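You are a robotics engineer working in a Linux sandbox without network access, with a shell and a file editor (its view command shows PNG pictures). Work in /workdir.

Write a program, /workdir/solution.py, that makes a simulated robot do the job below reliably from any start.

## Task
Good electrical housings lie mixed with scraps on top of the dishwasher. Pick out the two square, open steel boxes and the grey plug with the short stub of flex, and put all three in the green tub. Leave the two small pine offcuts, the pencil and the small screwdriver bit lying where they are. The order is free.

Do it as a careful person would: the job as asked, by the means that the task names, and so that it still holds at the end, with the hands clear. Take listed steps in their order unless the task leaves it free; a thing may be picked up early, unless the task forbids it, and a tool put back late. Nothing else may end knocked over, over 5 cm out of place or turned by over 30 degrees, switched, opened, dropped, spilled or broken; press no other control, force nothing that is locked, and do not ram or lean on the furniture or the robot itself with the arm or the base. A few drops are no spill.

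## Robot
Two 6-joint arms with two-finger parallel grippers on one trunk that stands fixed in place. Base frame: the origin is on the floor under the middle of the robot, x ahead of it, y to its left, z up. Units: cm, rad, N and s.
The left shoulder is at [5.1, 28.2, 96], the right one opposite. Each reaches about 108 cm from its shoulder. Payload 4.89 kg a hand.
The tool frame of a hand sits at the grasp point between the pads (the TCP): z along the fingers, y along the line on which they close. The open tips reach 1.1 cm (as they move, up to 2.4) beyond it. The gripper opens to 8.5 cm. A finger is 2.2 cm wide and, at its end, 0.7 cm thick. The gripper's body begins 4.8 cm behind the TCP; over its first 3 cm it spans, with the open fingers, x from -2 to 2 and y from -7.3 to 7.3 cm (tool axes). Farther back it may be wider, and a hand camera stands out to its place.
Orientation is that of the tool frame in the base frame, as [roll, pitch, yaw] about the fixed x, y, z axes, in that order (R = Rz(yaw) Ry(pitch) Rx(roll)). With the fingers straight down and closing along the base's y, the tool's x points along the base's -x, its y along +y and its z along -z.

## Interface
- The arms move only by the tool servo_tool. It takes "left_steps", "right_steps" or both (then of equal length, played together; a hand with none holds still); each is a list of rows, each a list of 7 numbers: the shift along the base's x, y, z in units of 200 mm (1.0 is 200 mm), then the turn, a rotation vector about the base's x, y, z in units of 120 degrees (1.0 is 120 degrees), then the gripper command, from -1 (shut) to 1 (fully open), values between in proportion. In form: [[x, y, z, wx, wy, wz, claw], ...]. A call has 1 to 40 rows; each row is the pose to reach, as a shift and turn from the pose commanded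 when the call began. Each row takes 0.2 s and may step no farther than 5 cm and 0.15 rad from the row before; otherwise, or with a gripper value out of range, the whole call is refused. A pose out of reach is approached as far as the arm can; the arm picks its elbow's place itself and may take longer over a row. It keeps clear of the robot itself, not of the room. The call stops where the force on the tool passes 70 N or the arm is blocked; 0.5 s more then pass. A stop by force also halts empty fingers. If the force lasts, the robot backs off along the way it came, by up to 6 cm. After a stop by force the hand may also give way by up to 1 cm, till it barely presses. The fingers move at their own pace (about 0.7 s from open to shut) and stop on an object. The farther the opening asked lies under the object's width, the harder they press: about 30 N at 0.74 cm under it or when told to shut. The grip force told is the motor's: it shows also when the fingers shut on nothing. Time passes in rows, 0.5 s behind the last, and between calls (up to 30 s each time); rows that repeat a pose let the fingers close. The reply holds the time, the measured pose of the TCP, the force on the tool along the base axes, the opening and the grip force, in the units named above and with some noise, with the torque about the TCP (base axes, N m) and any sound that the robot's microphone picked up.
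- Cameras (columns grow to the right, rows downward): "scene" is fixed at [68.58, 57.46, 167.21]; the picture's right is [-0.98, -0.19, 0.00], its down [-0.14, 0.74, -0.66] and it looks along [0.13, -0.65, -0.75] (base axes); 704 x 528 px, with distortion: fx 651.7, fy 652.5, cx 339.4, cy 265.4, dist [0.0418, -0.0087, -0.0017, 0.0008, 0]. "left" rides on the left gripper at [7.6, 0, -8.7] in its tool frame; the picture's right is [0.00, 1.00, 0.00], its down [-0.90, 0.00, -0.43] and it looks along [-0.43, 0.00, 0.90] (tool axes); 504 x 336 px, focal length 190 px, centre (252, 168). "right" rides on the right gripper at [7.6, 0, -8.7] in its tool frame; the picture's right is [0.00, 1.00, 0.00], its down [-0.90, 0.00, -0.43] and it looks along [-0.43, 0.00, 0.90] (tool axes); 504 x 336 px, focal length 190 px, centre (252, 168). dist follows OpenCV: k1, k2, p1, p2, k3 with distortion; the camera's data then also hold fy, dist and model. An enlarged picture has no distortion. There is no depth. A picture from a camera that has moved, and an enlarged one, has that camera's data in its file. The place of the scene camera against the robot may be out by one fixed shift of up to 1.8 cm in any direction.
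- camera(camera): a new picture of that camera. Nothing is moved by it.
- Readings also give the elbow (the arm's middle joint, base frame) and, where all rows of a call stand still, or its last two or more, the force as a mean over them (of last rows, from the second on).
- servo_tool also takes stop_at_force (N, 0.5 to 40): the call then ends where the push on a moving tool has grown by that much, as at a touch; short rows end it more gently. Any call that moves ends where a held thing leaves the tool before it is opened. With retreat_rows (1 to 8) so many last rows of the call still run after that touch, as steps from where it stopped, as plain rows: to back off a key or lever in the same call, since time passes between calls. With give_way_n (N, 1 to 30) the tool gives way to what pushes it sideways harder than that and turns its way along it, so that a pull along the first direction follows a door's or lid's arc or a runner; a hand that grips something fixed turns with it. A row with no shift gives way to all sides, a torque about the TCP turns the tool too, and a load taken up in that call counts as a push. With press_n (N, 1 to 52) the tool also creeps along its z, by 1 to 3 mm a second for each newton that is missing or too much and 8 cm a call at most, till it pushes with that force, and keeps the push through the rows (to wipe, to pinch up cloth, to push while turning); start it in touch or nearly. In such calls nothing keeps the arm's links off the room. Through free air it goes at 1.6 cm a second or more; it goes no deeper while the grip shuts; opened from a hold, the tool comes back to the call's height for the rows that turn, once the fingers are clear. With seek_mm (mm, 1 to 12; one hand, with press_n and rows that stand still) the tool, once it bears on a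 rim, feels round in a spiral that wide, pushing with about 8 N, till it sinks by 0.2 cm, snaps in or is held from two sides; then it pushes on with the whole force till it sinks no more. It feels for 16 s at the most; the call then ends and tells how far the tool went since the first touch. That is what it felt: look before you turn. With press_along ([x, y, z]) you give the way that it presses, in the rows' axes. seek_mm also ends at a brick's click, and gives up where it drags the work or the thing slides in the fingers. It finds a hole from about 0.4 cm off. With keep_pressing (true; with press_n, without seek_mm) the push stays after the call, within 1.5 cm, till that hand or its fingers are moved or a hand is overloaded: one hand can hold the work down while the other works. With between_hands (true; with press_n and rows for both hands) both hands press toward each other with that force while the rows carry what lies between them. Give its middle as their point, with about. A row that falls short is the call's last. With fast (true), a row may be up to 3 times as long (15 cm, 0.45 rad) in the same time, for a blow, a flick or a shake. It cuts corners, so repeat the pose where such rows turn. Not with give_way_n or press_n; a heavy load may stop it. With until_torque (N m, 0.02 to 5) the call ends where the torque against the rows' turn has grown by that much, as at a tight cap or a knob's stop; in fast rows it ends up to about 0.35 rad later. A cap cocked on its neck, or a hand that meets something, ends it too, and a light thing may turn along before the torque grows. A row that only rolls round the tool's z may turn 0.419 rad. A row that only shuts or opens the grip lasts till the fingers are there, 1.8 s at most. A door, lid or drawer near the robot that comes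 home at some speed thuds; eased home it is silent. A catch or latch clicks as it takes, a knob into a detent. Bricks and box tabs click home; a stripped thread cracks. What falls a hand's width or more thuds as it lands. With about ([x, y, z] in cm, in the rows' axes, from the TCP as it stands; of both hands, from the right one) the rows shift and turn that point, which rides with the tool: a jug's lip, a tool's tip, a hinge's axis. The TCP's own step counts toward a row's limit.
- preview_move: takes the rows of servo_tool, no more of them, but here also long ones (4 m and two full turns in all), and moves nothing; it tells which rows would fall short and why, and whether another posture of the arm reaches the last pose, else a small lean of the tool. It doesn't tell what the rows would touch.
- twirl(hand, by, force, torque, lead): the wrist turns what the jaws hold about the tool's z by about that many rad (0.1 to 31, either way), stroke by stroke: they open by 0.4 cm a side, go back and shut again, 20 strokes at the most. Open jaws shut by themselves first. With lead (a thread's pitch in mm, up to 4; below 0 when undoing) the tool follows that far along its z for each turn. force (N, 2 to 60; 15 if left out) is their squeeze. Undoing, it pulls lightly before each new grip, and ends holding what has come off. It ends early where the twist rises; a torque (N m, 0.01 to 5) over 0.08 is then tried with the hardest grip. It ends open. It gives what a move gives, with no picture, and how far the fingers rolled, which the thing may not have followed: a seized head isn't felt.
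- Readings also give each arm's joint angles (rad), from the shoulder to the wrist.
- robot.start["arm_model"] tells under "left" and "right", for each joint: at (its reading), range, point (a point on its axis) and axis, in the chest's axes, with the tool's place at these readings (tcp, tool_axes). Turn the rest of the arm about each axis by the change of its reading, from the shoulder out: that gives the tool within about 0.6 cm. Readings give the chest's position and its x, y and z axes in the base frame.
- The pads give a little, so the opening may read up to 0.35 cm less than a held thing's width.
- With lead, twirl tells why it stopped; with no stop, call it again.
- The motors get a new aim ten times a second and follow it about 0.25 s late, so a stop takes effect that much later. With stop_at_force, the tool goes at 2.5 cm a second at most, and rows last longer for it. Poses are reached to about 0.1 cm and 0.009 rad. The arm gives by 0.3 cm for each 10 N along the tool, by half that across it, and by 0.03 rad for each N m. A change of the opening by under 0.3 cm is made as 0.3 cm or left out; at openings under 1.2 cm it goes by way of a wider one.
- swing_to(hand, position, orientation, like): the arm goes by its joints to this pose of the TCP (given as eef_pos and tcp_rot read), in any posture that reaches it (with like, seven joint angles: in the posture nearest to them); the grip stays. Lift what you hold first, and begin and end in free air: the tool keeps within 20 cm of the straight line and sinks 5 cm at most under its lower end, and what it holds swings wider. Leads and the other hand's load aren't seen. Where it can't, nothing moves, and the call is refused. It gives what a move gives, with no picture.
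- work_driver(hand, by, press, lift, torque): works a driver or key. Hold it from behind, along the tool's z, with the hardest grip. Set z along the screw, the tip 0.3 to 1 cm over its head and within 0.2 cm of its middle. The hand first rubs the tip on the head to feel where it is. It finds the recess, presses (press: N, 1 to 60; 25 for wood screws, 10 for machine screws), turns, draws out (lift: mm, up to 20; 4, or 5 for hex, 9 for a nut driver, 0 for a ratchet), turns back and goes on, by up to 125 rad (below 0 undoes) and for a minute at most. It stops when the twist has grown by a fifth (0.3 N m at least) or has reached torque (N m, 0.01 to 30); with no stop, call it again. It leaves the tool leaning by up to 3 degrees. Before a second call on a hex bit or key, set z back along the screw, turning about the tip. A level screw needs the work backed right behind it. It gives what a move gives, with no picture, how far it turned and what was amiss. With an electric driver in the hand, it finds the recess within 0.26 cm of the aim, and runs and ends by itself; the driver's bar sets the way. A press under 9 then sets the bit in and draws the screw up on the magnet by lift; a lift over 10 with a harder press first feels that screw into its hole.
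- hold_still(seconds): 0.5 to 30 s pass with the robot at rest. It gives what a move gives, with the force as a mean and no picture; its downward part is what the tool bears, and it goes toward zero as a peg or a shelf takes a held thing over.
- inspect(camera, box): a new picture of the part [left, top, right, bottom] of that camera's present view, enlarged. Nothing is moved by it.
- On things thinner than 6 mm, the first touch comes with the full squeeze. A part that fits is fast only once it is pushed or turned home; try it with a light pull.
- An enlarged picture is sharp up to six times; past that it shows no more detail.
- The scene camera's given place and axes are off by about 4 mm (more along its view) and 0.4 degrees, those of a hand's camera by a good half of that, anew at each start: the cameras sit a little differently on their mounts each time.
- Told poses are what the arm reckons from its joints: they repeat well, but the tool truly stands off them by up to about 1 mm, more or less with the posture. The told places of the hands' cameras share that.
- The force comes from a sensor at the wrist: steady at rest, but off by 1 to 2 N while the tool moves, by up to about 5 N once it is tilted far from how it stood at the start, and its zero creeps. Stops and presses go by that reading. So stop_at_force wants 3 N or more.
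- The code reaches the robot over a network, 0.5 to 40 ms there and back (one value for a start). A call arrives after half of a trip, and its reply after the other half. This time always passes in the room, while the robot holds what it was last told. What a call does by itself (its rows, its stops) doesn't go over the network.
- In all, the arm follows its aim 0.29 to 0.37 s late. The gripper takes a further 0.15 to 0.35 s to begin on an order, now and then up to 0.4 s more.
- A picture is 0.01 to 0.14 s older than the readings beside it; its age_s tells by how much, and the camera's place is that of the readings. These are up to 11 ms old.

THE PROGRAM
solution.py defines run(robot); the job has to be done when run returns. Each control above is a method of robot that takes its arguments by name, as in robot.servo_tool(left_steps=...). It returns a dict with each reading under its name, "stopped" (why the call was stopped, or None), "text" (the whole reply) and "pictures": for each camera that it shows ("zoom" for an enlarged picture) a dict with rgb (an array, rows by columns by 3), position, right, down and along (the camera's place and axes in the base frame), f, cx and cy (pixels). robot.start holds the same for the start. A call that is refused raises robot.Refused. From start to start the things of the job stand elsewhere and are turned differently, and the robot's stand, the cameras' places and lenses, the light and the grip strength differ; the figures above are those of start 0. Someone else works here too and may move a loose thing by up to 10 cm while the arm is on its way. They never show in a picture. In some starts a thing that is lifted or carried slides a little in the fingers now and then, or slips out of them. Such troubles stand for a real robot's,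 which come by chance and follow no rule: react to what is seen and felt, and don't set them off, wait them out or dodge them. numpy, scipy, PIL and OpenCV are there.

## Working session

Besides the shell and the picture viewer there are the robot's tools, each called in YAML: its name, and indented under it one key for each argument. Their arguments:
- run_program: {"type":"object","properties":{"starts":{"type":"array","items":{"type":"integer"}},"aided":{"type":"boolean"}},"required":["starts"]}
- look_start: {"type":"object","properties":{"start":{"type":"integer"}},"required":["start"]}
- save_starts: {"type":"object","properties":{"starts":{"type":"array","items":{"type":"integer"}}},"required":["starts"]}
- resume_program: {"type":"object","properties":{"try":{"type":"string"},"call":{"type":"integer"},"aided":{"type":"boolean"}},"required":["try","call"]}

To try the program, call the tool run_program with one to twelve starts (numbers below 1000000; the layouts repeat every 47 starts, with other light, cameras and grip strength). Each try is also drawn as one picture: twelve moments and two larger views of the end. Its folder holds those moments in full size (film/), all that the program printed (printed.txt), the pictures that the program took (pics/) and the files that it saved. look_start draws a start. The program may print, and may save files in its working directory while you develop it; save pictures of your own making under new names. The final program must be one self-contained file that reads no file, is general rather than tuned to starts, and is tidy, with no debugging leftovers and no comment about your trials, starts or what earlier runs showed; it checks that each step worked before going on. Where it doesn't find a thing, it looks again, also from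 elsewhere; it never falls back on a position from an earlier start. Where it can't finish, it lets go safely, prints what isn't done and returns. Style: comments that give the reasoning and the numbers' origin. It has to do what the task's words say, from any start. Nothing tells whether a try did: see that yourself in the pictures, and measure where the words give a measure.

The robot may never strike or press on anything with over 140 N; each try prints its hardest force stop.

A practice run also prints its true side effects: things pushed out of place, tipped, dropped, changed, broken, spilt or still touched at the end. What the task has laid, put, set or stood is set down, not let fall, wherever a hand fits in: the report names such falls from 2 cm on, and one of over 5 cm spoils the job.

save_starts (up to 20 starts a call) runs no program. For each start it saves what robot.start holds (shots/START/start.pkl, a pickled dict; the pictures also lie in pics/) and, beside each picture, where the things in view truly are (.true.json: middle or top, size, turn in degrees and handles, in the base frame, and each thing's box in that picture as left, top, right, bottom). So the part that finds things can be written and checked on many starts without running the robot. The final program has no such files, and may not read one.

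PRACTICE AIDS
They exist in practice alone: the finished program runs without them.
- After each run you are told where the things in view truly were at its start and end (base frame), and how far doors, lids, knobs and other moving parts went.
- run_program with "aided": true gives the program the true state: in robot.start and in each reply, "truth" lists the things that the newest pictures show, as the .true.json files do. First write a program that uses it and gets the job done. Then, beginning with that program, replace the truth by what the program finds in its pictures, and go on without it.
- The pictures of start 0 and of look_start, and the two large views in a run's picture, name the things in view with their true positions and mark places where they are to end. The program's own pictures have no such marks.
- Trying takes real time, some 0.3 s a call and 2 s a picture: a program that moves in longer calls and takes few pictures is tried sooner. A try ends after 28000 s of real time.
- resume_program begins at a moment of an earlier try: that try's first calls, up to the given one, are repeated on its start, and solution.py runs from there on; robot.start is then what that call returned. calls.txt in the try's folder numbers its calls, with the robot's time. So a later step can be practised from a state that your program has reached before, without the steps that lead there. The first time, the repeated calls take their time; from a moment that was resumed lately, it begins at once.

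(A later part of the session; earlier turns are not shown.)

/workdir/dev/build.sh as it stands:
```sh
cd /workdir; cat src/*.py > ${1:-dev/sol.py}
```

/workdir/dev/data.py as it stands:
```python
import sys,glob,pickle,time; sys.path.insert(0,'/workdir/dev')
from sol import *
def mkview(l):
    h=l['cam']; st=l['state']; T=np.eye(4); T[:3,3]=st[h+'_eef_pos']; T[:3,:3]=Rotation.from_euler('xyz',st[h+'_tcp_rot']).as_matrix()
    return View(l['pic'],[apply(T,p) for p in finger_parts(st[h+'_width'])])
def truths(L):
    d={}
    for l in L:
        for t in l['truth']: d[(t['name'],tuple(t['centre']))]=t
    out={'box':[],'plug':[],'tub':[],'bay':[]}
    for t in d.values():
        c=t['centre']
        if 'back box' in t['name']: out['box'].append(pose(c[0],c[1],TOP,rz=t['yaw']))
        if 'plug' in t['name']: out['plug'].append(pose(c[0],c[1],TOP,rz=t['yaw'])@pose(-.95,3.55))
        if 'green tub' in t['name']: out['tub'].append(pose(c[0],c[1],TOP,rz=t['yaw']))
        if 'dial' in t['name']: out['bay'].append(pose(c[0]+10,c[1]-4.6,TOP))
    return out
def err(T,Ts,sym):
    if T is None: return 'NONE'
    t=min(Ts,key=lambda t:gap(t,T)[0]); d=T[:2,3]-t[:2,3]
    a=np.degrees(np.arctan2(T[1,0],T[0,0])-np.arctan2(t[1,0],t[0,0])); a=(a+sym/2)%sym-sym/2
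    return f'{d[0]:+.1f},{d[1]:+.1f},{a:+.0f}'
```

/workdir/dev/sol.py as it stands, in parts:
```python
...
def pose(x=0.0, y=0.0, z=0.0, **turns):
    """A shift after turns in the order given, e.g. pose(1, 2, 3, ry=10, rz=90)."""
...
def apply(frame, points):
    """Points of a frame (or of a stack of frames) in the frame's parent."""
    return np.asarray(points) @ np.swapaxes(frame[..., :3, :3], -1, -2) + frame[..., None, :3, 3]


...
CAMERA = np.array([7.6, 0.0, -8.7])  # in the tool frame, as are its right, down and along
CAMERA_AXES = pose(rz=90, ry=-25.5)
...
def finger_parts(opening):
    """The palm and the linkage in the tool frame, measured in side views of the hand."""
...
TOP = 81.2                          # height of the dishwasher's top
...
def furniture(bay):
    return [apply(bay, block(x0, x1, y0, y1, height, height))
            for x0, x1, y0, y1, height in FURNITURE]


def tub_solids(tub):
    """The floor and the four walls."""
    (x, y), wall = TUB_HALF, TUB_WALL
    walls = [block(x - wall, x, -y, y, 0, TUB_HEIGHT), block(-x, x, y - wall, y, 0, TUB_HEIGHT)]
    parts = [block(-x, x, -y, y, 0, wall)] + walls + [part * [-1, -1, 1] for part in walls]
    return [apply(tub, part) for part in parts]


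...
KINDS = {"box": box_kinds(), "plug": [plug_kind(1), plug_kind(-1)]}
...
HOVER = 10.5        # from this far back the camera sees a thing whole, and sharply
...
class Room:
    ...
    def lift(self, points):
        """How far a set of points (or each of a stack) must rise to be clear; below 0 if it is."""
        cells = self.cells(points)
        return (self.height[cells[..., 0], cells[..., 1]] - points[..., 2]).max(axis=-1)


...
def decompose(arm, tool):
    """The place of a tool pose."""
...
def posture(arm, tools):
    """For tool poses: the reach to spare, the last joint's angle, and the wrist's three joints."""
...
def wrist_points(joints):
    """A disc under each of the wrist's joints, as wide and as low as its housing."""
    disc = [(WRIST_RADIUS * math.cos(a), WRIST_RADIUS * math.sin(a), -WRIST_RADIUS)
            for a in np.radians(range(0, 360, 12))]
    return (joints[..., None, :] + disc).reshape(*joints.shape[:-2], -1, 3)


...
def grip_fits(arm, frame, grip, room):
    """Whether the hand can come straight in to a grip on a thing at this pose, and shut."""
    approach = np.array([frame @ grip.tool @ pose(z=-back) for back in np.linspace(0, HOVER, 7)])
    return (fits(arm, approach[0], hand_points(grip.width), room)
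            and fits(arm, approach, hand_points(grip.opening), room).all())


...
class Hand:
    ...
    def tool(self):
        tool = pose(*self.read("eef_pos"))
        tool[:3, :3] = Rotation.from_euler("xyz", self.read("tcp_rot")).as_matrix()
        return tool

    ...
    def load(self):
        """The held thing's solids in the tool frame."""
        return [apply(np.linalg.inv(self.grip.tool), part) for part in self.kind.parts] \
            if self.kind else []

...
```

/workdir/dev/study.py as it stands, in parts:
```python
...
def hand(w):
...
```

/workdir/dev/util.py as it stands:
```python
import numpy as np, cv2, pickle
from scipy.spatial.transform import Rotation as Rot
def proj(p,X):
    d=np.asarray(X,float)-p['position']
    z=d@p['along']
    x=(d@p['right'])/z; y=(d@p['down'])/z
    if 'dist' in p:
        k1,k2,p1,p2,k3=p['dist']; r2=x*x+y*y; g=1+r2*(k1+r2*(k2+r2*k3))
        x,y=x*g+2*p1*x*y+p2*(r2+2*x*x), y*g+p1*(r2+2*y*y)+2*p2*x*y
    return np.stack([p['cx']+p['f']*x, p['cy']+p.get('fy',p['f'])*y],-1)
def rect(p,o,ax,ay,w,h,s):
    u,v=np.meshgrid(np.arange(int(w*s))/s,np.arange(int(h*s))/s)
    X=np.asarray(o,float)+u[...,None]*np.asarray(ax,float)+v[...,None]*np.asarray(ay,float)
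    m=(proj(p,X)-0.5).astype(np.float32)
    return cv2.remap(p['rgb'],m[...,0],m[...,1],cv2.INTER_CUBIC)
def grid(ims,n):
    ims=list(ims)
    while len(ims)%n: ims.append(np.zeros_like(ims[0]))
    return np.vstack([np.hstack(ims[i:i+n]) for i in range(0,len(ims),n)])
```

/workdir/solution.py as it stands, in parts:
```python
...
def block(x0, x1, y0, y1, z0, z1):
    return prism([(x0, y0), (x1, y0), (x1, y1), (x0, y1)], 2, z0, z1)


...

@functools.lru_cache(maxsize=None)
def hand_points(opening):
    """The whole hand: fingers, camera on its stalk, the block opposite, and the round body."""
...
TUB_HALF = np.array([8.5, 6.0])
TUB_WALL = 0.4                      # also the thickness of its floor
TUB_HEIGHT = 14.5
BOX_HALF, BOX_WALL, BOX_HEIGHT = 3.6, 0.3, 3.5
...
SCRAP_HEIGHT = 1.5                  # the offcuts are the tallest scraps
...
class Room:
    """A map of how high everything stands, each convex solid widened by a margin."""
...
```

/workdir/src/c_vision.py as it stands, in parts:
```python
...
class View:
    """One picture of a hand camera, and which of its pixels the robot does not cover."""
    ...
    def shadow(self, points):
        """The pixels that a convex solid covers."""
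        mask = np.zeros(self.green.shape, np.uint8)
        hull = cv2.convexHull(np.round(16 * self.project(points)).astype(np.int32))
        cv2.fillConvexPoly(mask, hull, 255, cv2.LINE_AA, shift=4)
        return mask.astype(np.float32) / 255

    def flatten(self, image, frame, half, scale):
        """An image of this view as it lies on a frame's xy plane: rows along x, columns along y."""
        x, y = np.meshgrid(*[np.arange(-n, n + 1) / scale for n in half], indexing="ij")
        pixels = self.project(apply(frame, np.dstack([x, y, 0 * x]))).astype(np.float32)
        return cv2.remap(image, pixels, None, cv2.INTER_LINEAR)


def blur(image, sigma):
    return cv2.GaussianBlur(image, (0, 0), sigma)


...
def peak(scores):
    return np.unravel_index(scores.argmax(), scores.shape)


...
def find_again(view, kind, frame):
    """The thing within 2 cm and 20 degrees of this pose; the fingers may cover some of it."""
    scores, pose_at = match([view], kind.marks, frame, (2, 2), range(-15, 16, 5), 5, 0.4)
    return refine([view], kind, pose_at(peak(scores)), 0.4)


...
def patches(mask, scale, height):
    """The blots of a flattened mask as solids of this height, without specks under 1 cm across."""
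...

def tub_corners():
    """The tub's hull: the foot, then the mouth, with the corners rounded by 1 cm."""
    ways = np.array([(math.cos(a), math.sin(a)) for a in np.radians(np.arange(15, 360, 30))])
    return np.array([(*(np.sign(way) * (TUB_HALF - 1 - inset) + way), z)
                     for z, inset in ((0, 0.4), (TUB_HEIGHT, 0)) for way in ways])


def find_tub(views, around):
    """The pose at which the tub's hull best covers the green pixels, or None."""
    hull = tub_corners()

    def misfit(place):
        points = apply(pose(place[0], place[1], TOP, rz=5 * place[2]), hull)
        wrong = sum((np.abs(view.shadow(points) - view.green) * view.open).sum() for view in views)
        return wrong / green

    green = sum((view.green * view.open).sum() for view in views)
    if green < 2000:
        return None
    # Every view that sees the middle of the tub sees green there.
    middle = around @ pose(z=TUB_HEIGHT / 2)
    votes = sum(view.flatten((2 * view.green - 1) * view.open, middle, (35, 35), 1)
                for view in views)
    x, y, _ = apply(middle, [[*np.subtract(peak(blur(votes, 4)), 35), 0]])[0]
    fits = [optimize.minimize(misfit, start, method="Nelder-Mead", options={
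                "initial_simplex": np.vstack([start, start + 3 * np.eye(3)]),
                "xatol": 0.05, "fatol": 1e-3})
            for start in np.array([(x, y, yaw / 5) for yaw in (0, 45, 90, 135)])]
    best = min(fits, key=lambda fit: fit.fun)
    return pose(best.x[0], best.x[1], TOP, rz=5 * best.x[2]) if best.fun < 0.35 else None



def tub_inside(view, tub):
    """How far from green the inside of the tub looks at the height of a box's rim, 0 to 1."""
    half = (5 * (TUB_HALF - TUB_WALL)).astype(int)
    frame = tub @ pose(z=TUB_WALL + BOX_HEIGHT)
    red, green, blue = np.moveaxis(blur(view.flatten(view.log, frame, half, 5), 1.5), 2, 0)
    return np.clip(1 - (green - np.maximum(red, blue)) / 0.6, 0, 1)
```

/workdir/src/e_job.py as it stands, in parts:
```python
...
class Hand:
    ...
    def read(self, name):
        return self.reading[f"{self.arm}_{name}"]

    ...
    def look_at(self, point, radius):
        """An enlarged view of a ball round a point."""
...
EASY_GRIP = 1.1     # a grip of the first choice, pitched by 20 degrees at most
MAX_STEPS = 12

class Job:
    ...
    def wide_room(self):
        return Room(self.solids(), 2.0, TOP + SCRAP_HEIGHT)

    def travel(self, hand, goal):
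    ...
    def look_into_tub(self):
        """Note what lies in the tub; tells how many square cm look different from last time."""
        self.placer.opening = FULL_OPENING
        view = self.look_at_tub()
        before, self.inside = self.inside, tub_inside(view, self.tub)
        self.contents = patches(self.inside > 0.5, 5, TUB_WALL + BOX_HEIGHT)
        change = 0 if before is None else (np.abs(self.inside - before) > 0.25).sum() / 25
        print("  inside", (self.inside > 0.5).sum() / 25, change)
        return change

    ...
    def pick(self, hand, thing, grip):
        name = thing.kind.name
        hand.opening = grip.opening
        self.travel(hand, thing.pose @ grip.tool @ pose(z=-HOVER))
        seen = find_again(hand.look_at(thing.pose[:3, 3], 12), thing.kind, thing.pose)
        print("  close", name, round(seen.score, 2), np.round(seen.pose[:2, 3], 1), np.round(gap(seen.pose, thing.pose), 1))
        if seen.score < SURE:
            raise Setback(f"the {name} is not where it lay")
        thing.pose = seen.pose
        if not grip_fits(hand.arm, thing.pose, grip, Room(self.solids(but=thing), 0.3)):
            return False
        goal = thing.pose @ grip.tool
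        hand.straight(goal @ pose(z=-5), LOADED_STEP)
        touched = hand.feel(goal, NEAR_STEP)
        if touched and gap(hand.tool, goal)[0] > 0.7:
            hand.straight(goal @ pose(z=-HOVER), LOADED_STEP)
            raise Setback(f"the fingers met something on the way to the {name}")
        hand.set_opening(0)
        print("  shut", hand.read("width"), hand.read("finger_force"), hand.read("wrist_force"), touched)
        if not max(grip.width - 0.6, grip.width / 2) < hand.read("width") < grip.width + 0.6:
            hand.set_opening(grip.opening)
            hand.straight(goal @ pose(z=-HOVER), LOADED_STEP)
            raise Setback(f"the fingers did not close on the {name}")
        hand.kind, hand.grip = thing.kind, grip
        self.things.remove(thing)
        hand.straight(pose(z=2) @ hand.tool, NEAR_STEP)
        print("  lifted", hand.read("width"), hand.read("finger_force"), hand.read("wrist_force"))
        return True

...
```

View /workdir/runs/011_start0/film.png

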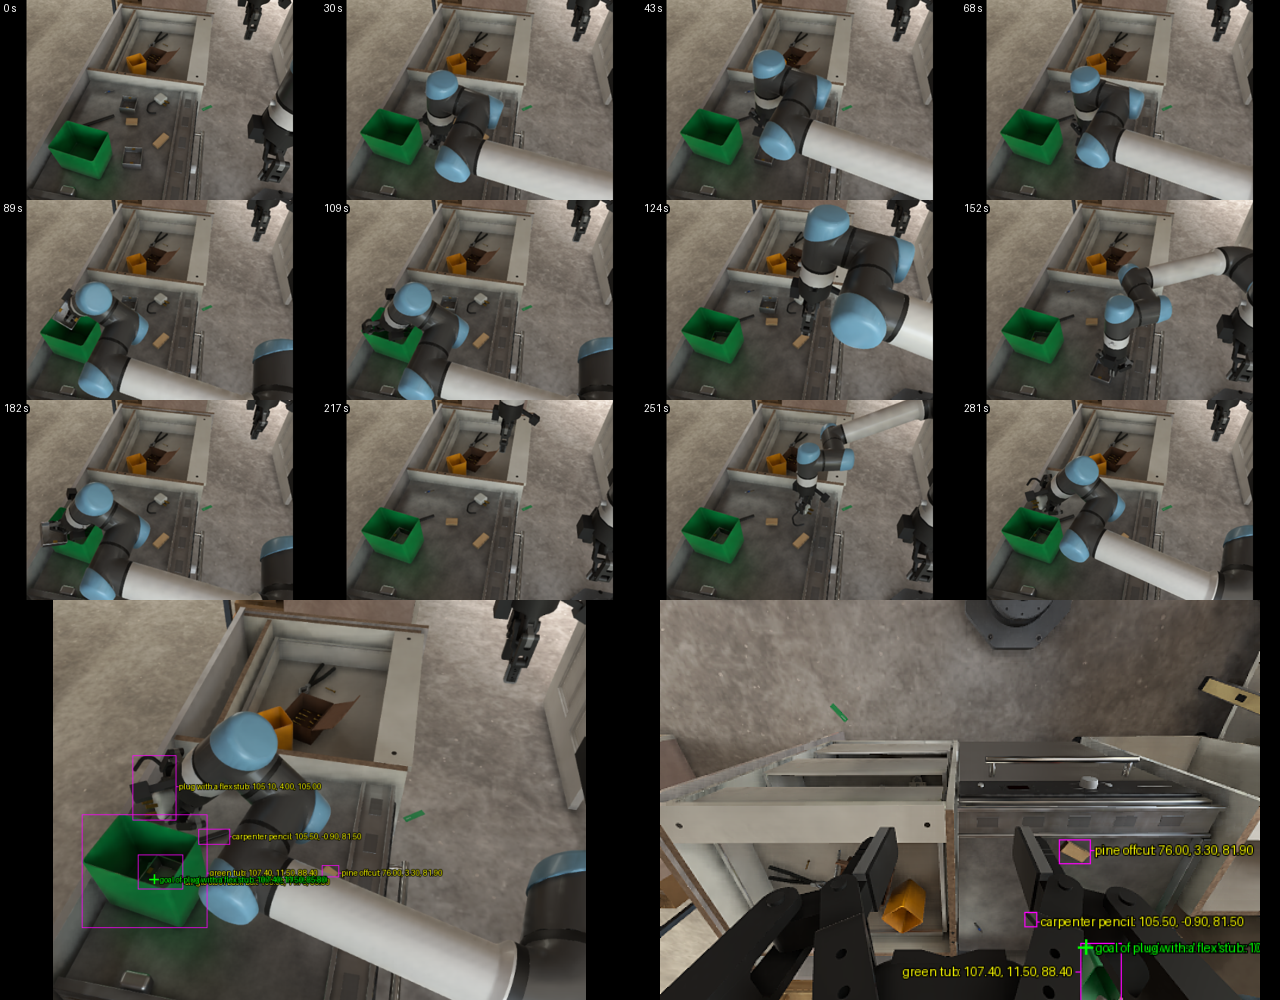

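```bash
cd /workdir && cut -c1-220 runs/011_start0/calls.txt | head -60; ls runs/011_start0/pics | grep zoom.png | tr '\n' ' '
```

```text
1 2.1 s servo_tool
2 2.1 s inspect
3 4.0 s servo_tool
4 4.0 s inspect
5 7.1 s servo_tool
6 9.2 s servo_tool
7 9.2 s inspect
8 11.1 s servo_tool
9 11.1 s inspect
10 22.8 s servo_tool
11 22.8 s inspect
12 29.5 s servo_tool
13 32.6 s servo_tool
14 32.6 s inspect
15 34.1 s servo_tool
16 37.0 s servo_tool
17 38.6 s servo_tool
18 40.4 s servo_tool
19 42.9 s servo_tool
20 47.0 s servo_tool
21 49.3 s servo_tool
22 49.3 s inspect
23 51.2 s servo_tool
24 51.2 s inspect
25 54.3 s servo_tool
26 56.5 s servo_tool
27 56.5 s inspect
28 58.4 s servo_tool
29 58.5 s inspect
30 68.2 s servo_tool
31 68.2 s inspect
32 69.7 s servo_tool
33 72.6 s servo_tool
34 74.2 s servo_tool
35 76.0 s servo_tool
36 80.4 s servo_tool
37 80.4 s inspect
38 88.6 s servo_tool
39 92.1 s servo_tool
40 97.7 s servo_tool
41 98.7 s servo_tool
42 100.4 s servo_tool
43 103.4 s servo_tool
44 108.9 s servo_tool
45 108.9 s inspect
46 114.3 s servo_tool
47 116.6 s servo_tool
48 116.6 s inspect
49 118.5 s servo_tool
50 118.5 s inspect
51 121.6 s servo_tool
52 123.8 s servo_tool
53 123.8 s inspect
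54 125.7 s servo_tool
55 125.7 s inspect
56 134.8 s servo_tool
57 138.9 s servo_tool
58 138.9 s inspect
59 140.4 s servo_tool
60 143.5 s servo_tool
002_zoom.png 004_zoom.png 008_zoom.png 010_zoom.png 013_zoom.png 017_zoom.png 028_zoom.png 030_zoom.png 034_zoom.png 036_zoom.png 039_zoom.png 047_zoom.png 059_zoom.png 063_zoom.png 065_zoom.png 069_zoom.png 071_zoom.png 075_zoom.png 090_zoom.png 097_zoom.png 107_zoom.png 111_zoom.png 113_zoom.png 116_zoom.png 118_zoom.png 122_zoom.png 135_zoom.png 142_zoom.png 
```

```bash
cd /workdir && cat > dev/g.py <<'E'
import sys; sys.path.insert(0,'/workdir/dev')
import cv2,glob
from util import grid
d=glob.glob(f'/workdir/runs/{sys.argv[1]}*')[0]
fs=sorted(glob.glob(d+'/pics/*_zoom.png')+[f for f in glob.glob(d+'/pics/*_left.png')+glob.glob(d+'/pics/*_right.png') if '000_' not in f])
if len(sys.argv)>2: fs=[f for n in sys.argv[2:] for f in fs if int(f.split('/')[-1][:3])==int(n)]
ims=[]
for f in fs:
    im=cv2.imread(f); cv2.putText(im,f.split('/')[-1][:3],(4,16),0,.6,(0,255,255),2); ims.append(im)
g=grid(ims,3 if len(ims)<=9 else 5)
if g.shape[1]>1600: g=cv2.resize(g,None,fx=1600/g.shape[1],fy=1600/g.shape[1],interpolation=cv2.INTER_AREA)
cv2.imwrite('/workdir/dev/v.png',g)
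E
python dev/g.py 011_start0 13 17 34 47 59 97 107 135 142
```

```text
(no output)
```

View /workdir/dev/v.png

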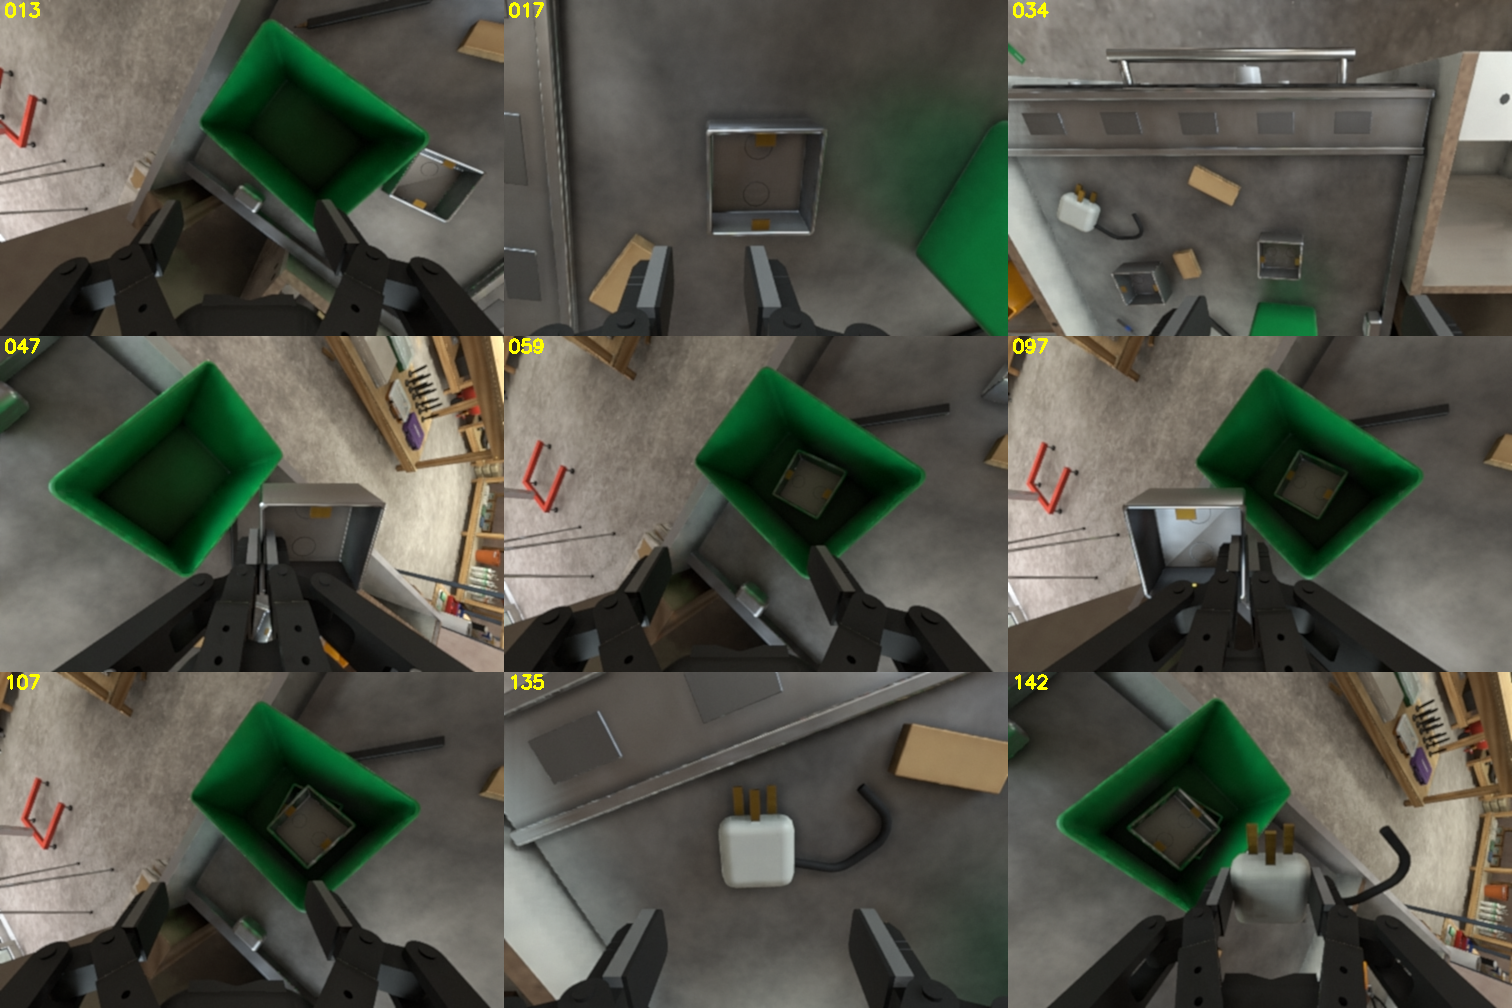

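```bash
cd /workdir && cat >> dev/data.py <<'E'
import json
def loadview(f,width=8.5,load=()):
    j=json.load(open(f.replace('.png','.json'))); p={k:(np.array(v) if isinstance(v,list) else v) for k,v in j.items()}
    p['rgb']=cv2.imread(f)[:,:,::-1]
    C=np.eye(4); C[:3,:3]=np.c_[p['right'],p['down'],p['along']]; C[:3,3]=p['position']
    T=C@np.linalg.inv(pose(*CAMERA)@CAMERA_AXES)
    v=View(p,[apply(T,q) for q in finger_parts(width)+list(load)]); v.tool=T
    return v
E
cat > dev/t3.py <<'E'
from data import *
from util import grid
ims=[]
for n in (13,59,107):
    v=loadview(f'runs/011_start0/pics/{n:03d}_zoom.png'); tub=pose(107.4,11.5,TOP,rz=-8) if n>13 else pose(102.1,16.9,TOP,rz=-7)
    ims.append(cv2.cvtColor((v.green*155+v.open*100).astype(np.uint8),cv2.COLOR_GRAY2BGR))
for n in (13,59,107):
    v=loadview(f'runs/011_start0/pics/{n:03d}_zoom.png'); tub=pose(107.4,11.5,TOP,rz=-8) if n>13 else pose(102.1,16.9,TOP,rz=-7)
    im=v.flatten(v.picture['rgb'].copy(),tub@pose(z=3.9),(42,63),5)
    print(im[::12,63].tolist())
    ims.append(cv2.resize(np.clip(im[:,:,::-1]*2.5,0,255).astype(np.uint8),(504,336)))
for n in (13,59,107):
    v=loadview(f'runs/011_start0/pics/{n:03d}_zoom.png'); tub=pose(107.4,11.5,TOP,rz=-8) if n>13 else pose(102.1,16.9,TOP,rz=-7)
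    ims.append(cv2.cvtColor(cv2.resize((tub_inside(v,tub)*255).astype(np.uint8),(504,336)),cv2.COLOR_GRAY2BGR))
cv2.imwrite('dev/v.png',grid(ims,3))
E
python dev/t3.py
```

```text
[[2, 37, 10], [8, 20, 6], [12, 28, 9], [10, 28, 9], [11, 32, 12], [13, 33, 13], [9, 26, 10], [0, 41, 11]]
[[6, 42, 15], [7, 13, 5], [42, 41, 31], [53, 51, 41], [35, 34, 25], [5, 17, 5], [5, 20, 6], [3, 35, 10]]
[[9, 35, 14], [22, 23, 17], [58, 54, 44], [58, 55, 46], [59, 41, 13], [7, 20, 7], [5, 19, 6], [4, 36, 11]]
```

View /workdir/dev/v.png

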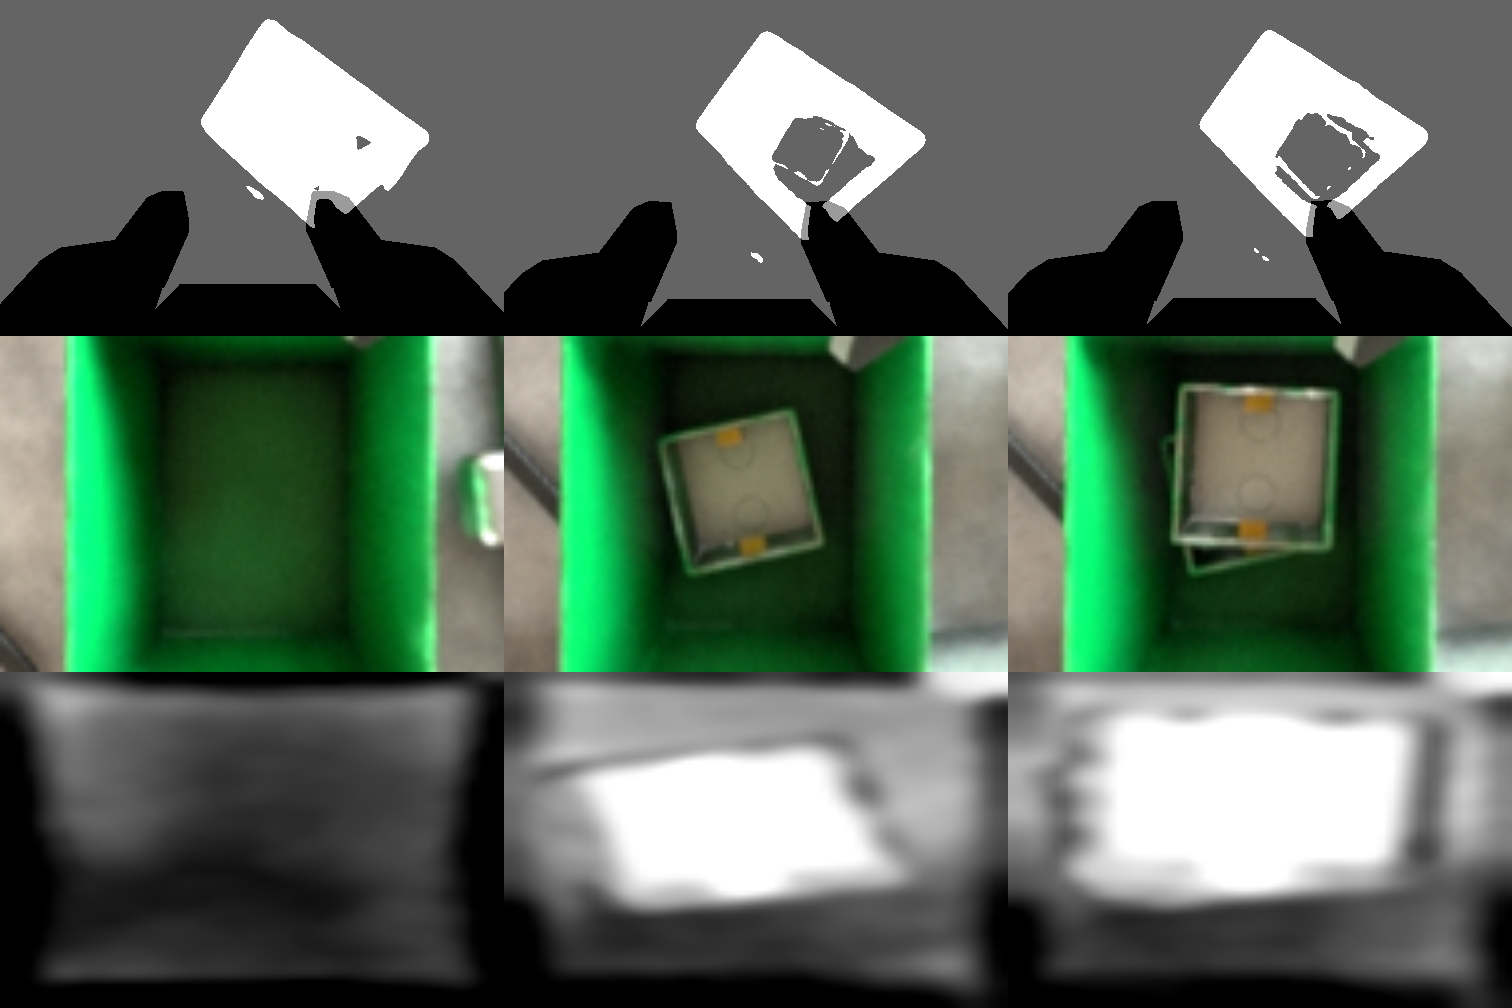

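```bash
cd /workdir && python - <<'E'
p='/workdir/src/c_vision.py'; s=open(p).read()
a=s.index('def find_tub(views, around):'); 
s=s[:a]+'''def find_tub(views, around):
    """The pose at which the tub's hull best covers the green pixels, or None."""
    def misfit(place):
        return tub_misfit(views, pose(place[0], place[1], TOP, rz=5 * place[2]))

    if sum((view.green * view.open).sum() for view in views) < 2000:
        return None
    # Every view that sees the middle of the tub sees green there.
    middle = around @ pose(z=TUB_HEIGHT / 2)
    votes = sum(view.flatten((2 * view.green - 1) * view.open, middle, (35, 35), 1)
                for view in views)
    x, y, _ = apply(middle, [[*np.subtract(peak(blur(votes, 4)), 35), 0]])[0]
    fits = [optimize.minimize(misfit, start, method="Nelder-Mead", options={
                "initial_simplex": np.vstack([start, start + 3 * np.eye(3)]),
                "xatol": 0.05, "fatol": 1e-3})
            for start in np.array([(x, y, yaw / 5) for yaw in (0, 45, 90, 135)])]
    best = min(fits, key=lambda fit: fit.fun)
    print("  tub misfit", round(best.fun, 2))
    return pose(best.x[0], best.x[1], TOP, rz=5 * best.x[2]) if best.fun < 0.25 else None


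def tub_inside(view, tub):
    """A picture of the tub's inside from 0 to 1: the tub has no red in it, its contents do."""
    half = (5 * (TUB_HALF - TUB_WALL)).astype(int)
    frame = tub @ pose(z=TUB_WALL + BOX_HEIGHT)
    colours = blur(view.flatten(view.picture["rgb"].astype(np.float32), frame, half, 5), 1.5)
    redness = np.clip(colours[..., 0] / (colours[..., 1] + 8), 0, 1)
    return redness * view.flatten(view.open, frame, half, 5)
'''
s=s.replace('''def find_tub(views, around):''','''def tub_misfit(views, tub):
    """How badly the tub at this pose explains the green in the views: 0 is perfect."""
    hull = apply(tub, tub_corners())
    core = apply(tub, block(-7, 7, -4.5, 4.5, 0, 9))    # may be too dark, or hold things
    wrong, green = 0.0, 2000.0
    for view in views:
        expected = view.shadow(hull)
        missed = np.maximum(expected - view.green, 0) * (1 - 0.7 * view.shadow(core))
        wrong += ((missed + np.maximum(view.green - expected, 0)) * view.open).sum()
        green += (view.green * view.open).sum()
    return wrong / green


def find_tub(views, around):''')
s=s.replace('''def tub_corners():''','''@functools.lru_cache(maxsize=None)
def tub_corners():''')
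s=s.replace('''    core = apply(tub, block(-7, 7, -4.5, 4.5, 0, 9))    # may be too dark, or hold things''','''    core = apply(tub, tub_corners() * [0.85, 0.8, 0.6])     # may be too dark, or hold things''')
open(p,'w').write(s)

p='/workdir/src/e_job.py'; s=open(p).read()
s=s.replace('''        return Room(self.solids(), 2.0, TOP + SCRAP_HEIGHT)
''','''        """The room for travel, in which the tub may have been moved since it was last seen."""
        solids = self.solids()
        if self.tub is not None:
            solids.append(apply(self.tub, tub_corners() * [*(1 + MOVED / TUB_HALF), 1]))
        return Room(solids, 2.0, TOP + SCRAP_HEIGHT)
''')
s=s.replace('''MAX_STEPS = 12''','''MOVED = 9.0         # with the margin for travel, more than anything gets moved by others
MAX_STEPS = 14''')
s=s.replace('''        self.contents = patches(self.inside > 0.5, 5, TUB_WALL + BOX_HEIGHT)
''','''        # A box's rim mirrors the green, so the box is wider than its grey patch.
        self.contents = patches(ndimage.binary_dilation(self.inside > 0.65, iterations=2), 5,
                                TUB_WALL + BOX_HEIGHT)
''').replace('(self.inside > 0.5).sum()','(self.inside > 0.65).sum()')
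s=s.replace('''        seen = find_again(hand.look_at(thing.pose[:3, 3], 12), thing.kind, thing.pose)
''','''        view = hand.look_at(thing.pose[:3, 3], 12)
        seen = find_again(view, thing.kind, thing.pose)
        print("  tub misfit in close view", round(tub_misfit([view], self.tub), 2))
''')
open(p,'w').write(s)
E
bash dev/build.sh; bash dev/build.sh solution.py; cd dev; cat > t4.py <<'E'
from data import *
for n in (13,47,59,97,107,142):
    v=loadview(f'../runs/011_start0/pics/{n:03d}_zoom.png'); tub=pose(107.4,11.5,TOP,rz=-8) if n>13 else pose(102.1,16.9,TOP,rz=-7)
    t0=time.time(); T=find_tub([v],tub); print(n,err(T,[tub],180),time.time()-t0)
E
python t4.py
```

```text
  tub misfit 0.05
13 -0.1,+0.2,-0 0.7922165393829346
  tub misfit 0.04
47 +0.3,+0.3,-0 0.669628381729126
  tub misfit 0.14
59 +0.2,+0.2,-0 0.816542387008667
  tub misfit 0.16
97 +0.2,+0.1,+0 0.8133049011230469
  tub misfit 0.16
107 +0.2,+0.1,+0 0.6809253692626953
  tub misfit 0.2
142 +0.2,-0.4,-1 0.8235232830047607
```

run_program:
  starts: [0]

```text
start 0: the program ran to its end; ended at 264 s after 108 calls; force stops 0; side effects: none; picture: runs/012_start0/film.png
truly, at the start (base frame, cm): single steel back box middle [85.0, 13.4, 82.9], turned 98.0 degrees; green tub middle [102.1, 16.9, 88.4], turned -7.0 degrees; single steel back box middle [93.4, -11.8, 82.9], turned 93.0 degrees; plug with a flex stub middle [81.3, -15.1, 82.4], turned 146.0 degrees
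truly, at the end (base frame, cm): single steel back box middle [106.0, 15.8, 83.3], turned -98.0 degrees; green tub middle [102.4, 16.9, 88.4], turned -8.0 degrees; single steel back box middle [91.2, 22.9, 82.9], turned 81.0 degrees; plug with a flex stub middle [81.3, -15.1, 82.4], turned 146.0 degrees
truly, parts that move: built-in dishwasher program dial turns from 0 (shut) to 240 (open) degrees: 0 at the start, 0 to 0 on the way, 0 at the end; built-in dishwasher door turns from 0 (shut) to 88 (open) degrees: -0 at the start, -0 to -0 on the way, -0 at the end
  tub misfit 0.04
  survey box [(0.82, 85.0, 13.4), (0.68, 93.4, -11.8)]
  survey plug [(0.59, 80.1, -18.5)]
  tub misfit 0.05
  tub [102.   17.1] 0.3
  inside 0.0 0
fetch box left True 0.04
  tub misfit in close view 0.07
  close box 0.87 [85.  13.5] [0.2 1. ]
  shut 0.29 25.0 [0.3, -0.2, -0.8] False
  lifted 0.29 25.1 [0.7, 0.3, -1.6]
  tub misfit 0.05
  tub [102.4  16.5] 0.7
  in tub 3.2 lowest -0.0 short 0.3 True [107.  15.  89.  -4. -39.  84.] [0.9, -1.3, -2.5]
  tub misfit 0.11
  tub [102.4  17.1] 0.5
  inside 40.92 50.84
fetch box right False 0.54
  tub misfit in close view 0.0
  close box 0.91 [ 93.6 -12. ] [0.3 1. ]
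  shut 0.29 24.8 [0.2, 0.6, 1.2] False
  lifted 0.29 25.1 [0.0, 1.0, -0.6]
  lay [85.2  9.8] 3.0
  laid at 0.58 [-0.2, 1.1, 1.5]
fetch box left True 0.03
  tub misfit in close view 0.03
  close box 0.85 [85.4  9.9] [0.2 1. ]
  shut 0.29 25.3 [-0.5, 0.0, -0.4] False
  lifted 0.29 24.9 [-0.3, -0.3, -1.3]
Setback: the box slipped from the left hand.
  tub misfit 0.06
  survey box [(0.84, 81.5, 20.1), (0.21, 74.7, 4.7)]
  survey plug [(0.6, 80.2, -18.7)]
fetch box left True 0.01
  tub misfit in close view 0.12
  close box 0.89 [81.5 20.2] [0.1 1. ]
  shut 0.29 25.6 [0.5, 0.4, 0.0] False
  lifted 0.29 25.6 [-0.4, -0.6, -0.6]
Setback: the box slipped from the left hand.
  tub misfit 0.08
  survey box [(0.69, 91.3, 22.8), (0.21, 74.7, 4.7)]
  survey plug [(0.6, 80.1, -18.5)]
fetch box left False 1.54
Setback: there is no clear way for the hand.
  tub misfit 0.08
  survey box [(0.73, 91.2, 23.0), (0.22, 74.7, 4.7)]
  survey plug [(0.61, 80.2, -18.4)]
fetch box left False 1.54
Setback: there is no clear way for the hand.
  tub misfit 0.08
  survey box [(0.71, 91.2, 22.8), (0.22, 74.7, 4.7)]
  survey plug [(0.6, 80.2, -18.4)]
fetch box left False 1.54
Setback: there is no clear way for the hand.
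  tub misfit 0.08
  survey box [(0.73, 91.2, 23.0), (0.21, 74.7, 4.7)]
  survey plug [(0.6, 80.0, -18.4)]
fetch box left False 1.54
Setback: there is no clear way for the hand.
missing ['box', 'plug']
```

```bash
cd /workdir && ls runs | tail -4 && wc -l src/*.py && ls runs/012_start0/pics | grep zoom.png | tr '\n' ' ' && sed -n 1,75p runs/012_start0/calls.txt | tr '\n' ';'
```

```text
009_start66
010_start0
011_start0
012_start0
  122 src/a_head.py
  144 src/b_things.py
  205 src/c_vision.py
  204 src/d_plan.py
  375 src/e_job.py
 1050 total
002_zoom.png 004_zoom.png 008_zoom.png 010_zoom.png 013_zoom.png 017_zoom.png 025_zoom.png 038_zoom.png 042_zoom.png 059_zoom.png 069_zoom.png 071_zoom.png 075_zoom.png 077_zoom.png 080_zoom.png 089_zoom.png 091_zoom.png 095_zoom.png 097_zoom.png 101_zoom.png 103_zoom.png 106_zoom.png 109_zoom.png 113_zoom.png 115_zoom.png 118_zoom.png 120_zoom.png 124_zoom.png 126_zoom.png 129_zoom.png 131_zoom.png 1 2.1 s servo_tool;2 2.1 s inspect;3 4.0 s servo_tool;4 4.0 s inspect;5 7.1 s servo_tool;6 9.2 s servo_tool;7 9.2 s inspect;8 11.1 s servo_tool;9 11.1 s inspect;10 24.2 s servo_tool;11 24.2 s inspect;12 31.6 s servo_tool;13 34.8 s servo_tool;14 34.8 s inspect;15 36.4 s servo_tool;16 39.2 s servo_tool;17 41.0 s servo_tool;18 42.9 s servo_tool;19 47.4 s servo_tool;20 47.5 s inspect;21 57.2 s servo_tool;22 60.9 s servo_tool;23 66.5 s servo_tool;24 72.1 s servo_tool;25 73.1 s servo_tool;26 75.0 s servo_tool;27 79.2 s servo_tool;28 81.8 s servo_tool;29 81.8 s inspect;30 88.4 s servo_tool;31 92.5 s servo_tool;32 92.5 s inspect;33 94.0 s servo_tool;34 97.1 s servo_tool;35 98.9 s servo_tool;36 100.8 s servo_tool;37 106.9 s servo_tool;38 108.3 s servo_tool;39 113.0 s servo_tool;40 114.7 s servo_tool;41 116.7 s servo_tool;42 121.6 s servo_tool;43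 124.8 s servo_tool;44 124.8 s inspect;45 126.4 s servo_tool;46 129.4 s servo_tool;47 131.3 s servo_tool;48 133.1 s servo_tool;49 135.4 s servo_tool;50 138.5 s servo_tool;51 141.0 s servo_tool;52 141.0 s inspect;53 142.9 s servo_tool;54 142.9 s inspect;55 146.1 s servo_tool;56 148.3 s servo_tool;57 148.3 s inspect;58 150.2 s servo_tool;59 150.2 s inspect;60 160.2 s servo_tool;61 160.2 s inspect;62 161.7 s servo_tool;63 164.8 s servo_tool;64 166.6 s servo_tool;65 168.4 s servo_tool;66 173.0 s servo_tool;67 176.7 s servo_tool;68 179.0 s servo_tool;69 179.0 s inspect;70 180.8 s servo_tool;71 180.9 s inspect;72 183.9 s servo_tool;73 186.2 s servo_tool;74 186.2 s inspect;75 188.1 s servo_tool;
```

View /workdir/runs/012_start0/film.png

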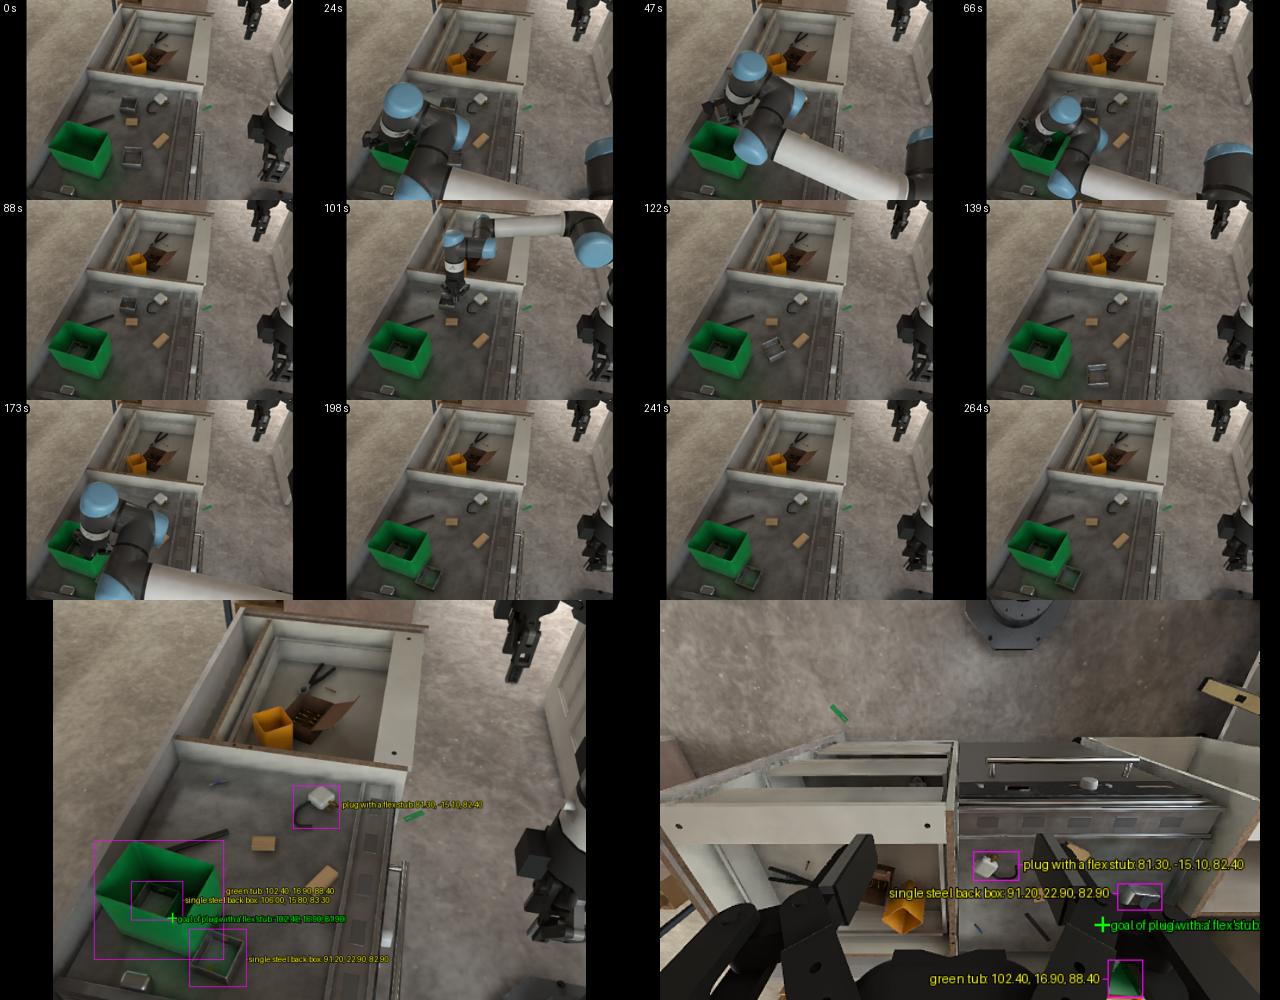

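```bash
cd /workdir/dev && cat > t5.py <<'E'
from data import *
bay=pose(71.5,-1.5,TOP); tub=pose(102.4,16.9,TOP,rz=-8); k=KINDS['box'][0]; fr=pose(91.2,22.9,TOP,rz=81)
sol=furniture(bay)+tub_solids(tub)
for g in k.grips:
    if g.cost<2.1 and grip_fits('left',fr,g,Room(sol,.5)):
        T=fr@g.tool@pose(z=-HOVER); j=posture('left',T)[2]
        print(g.cost,np.round(decompose('left',T)),np.round(j[0]),Room(sol,2).lift(wrist_points(j)).round(1))
print('moved tub in close view',tub_misfit([loadview('../runs/011_start0/pics/017_zoom.png',2.8)],pose(102,17.1,TOP,rz=-7)))
for f,name in (('011_start0/pics/047',"box"),('011_start0/pics/097',"box"),('012_start0/pics/025',"box"),('011_start0/pics/142',"plug")):
    k=KINDS[name][0]; v=loadview(f'../runs/{f}_zoom.png',.3 if name=='box' else 5)
    out=[]
    for g in [g for g in k.grips if g.cost==0]:
        fr=v.tool@np.linalg.inv(g.tool); t=find_again(v,k,fr); d=np.linalg.inv(fr)@t.pose
        out.append((round(t.score,2),*np.round(d[:2,3],1).tolist(),round(np.degrees(np.arctan2(d[1,0],d[0,0])))))
    print(f,out)
E
python t5.py; cd ..; python dev/g.py 012_start0 25 38 59 80 95 97
```

```text
moved tub in close view 0.81549215
011_start0/pics/047 [(0.59, -0.1, -0.6, -1), (0.41, 0.4, -1.2, -10), (0.41, -0.4, 1.2, -10), (0.59, 0.1, 0.6, -1)]
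011_start0/pics/097 [(0.4, 0.8, -1.6, -4), (0.56, 0.4, -1.0, 6), (0.56, -0.4, 1.0, 6), (0.4, -2.8, 1.3, 6)]
012_start0/pics/025 [(0.59, 0.2, -0.3, 0), (0.41, -0.5, -1.9, 6), (0.41, 0.5, 1.9, 6), (0.59, -0.2, 0.3, 0)]
011_start0/pics/142 [(0.39, -1.4, -0.3, -19), (0.48, 0.6, -0.4, -1)]
```

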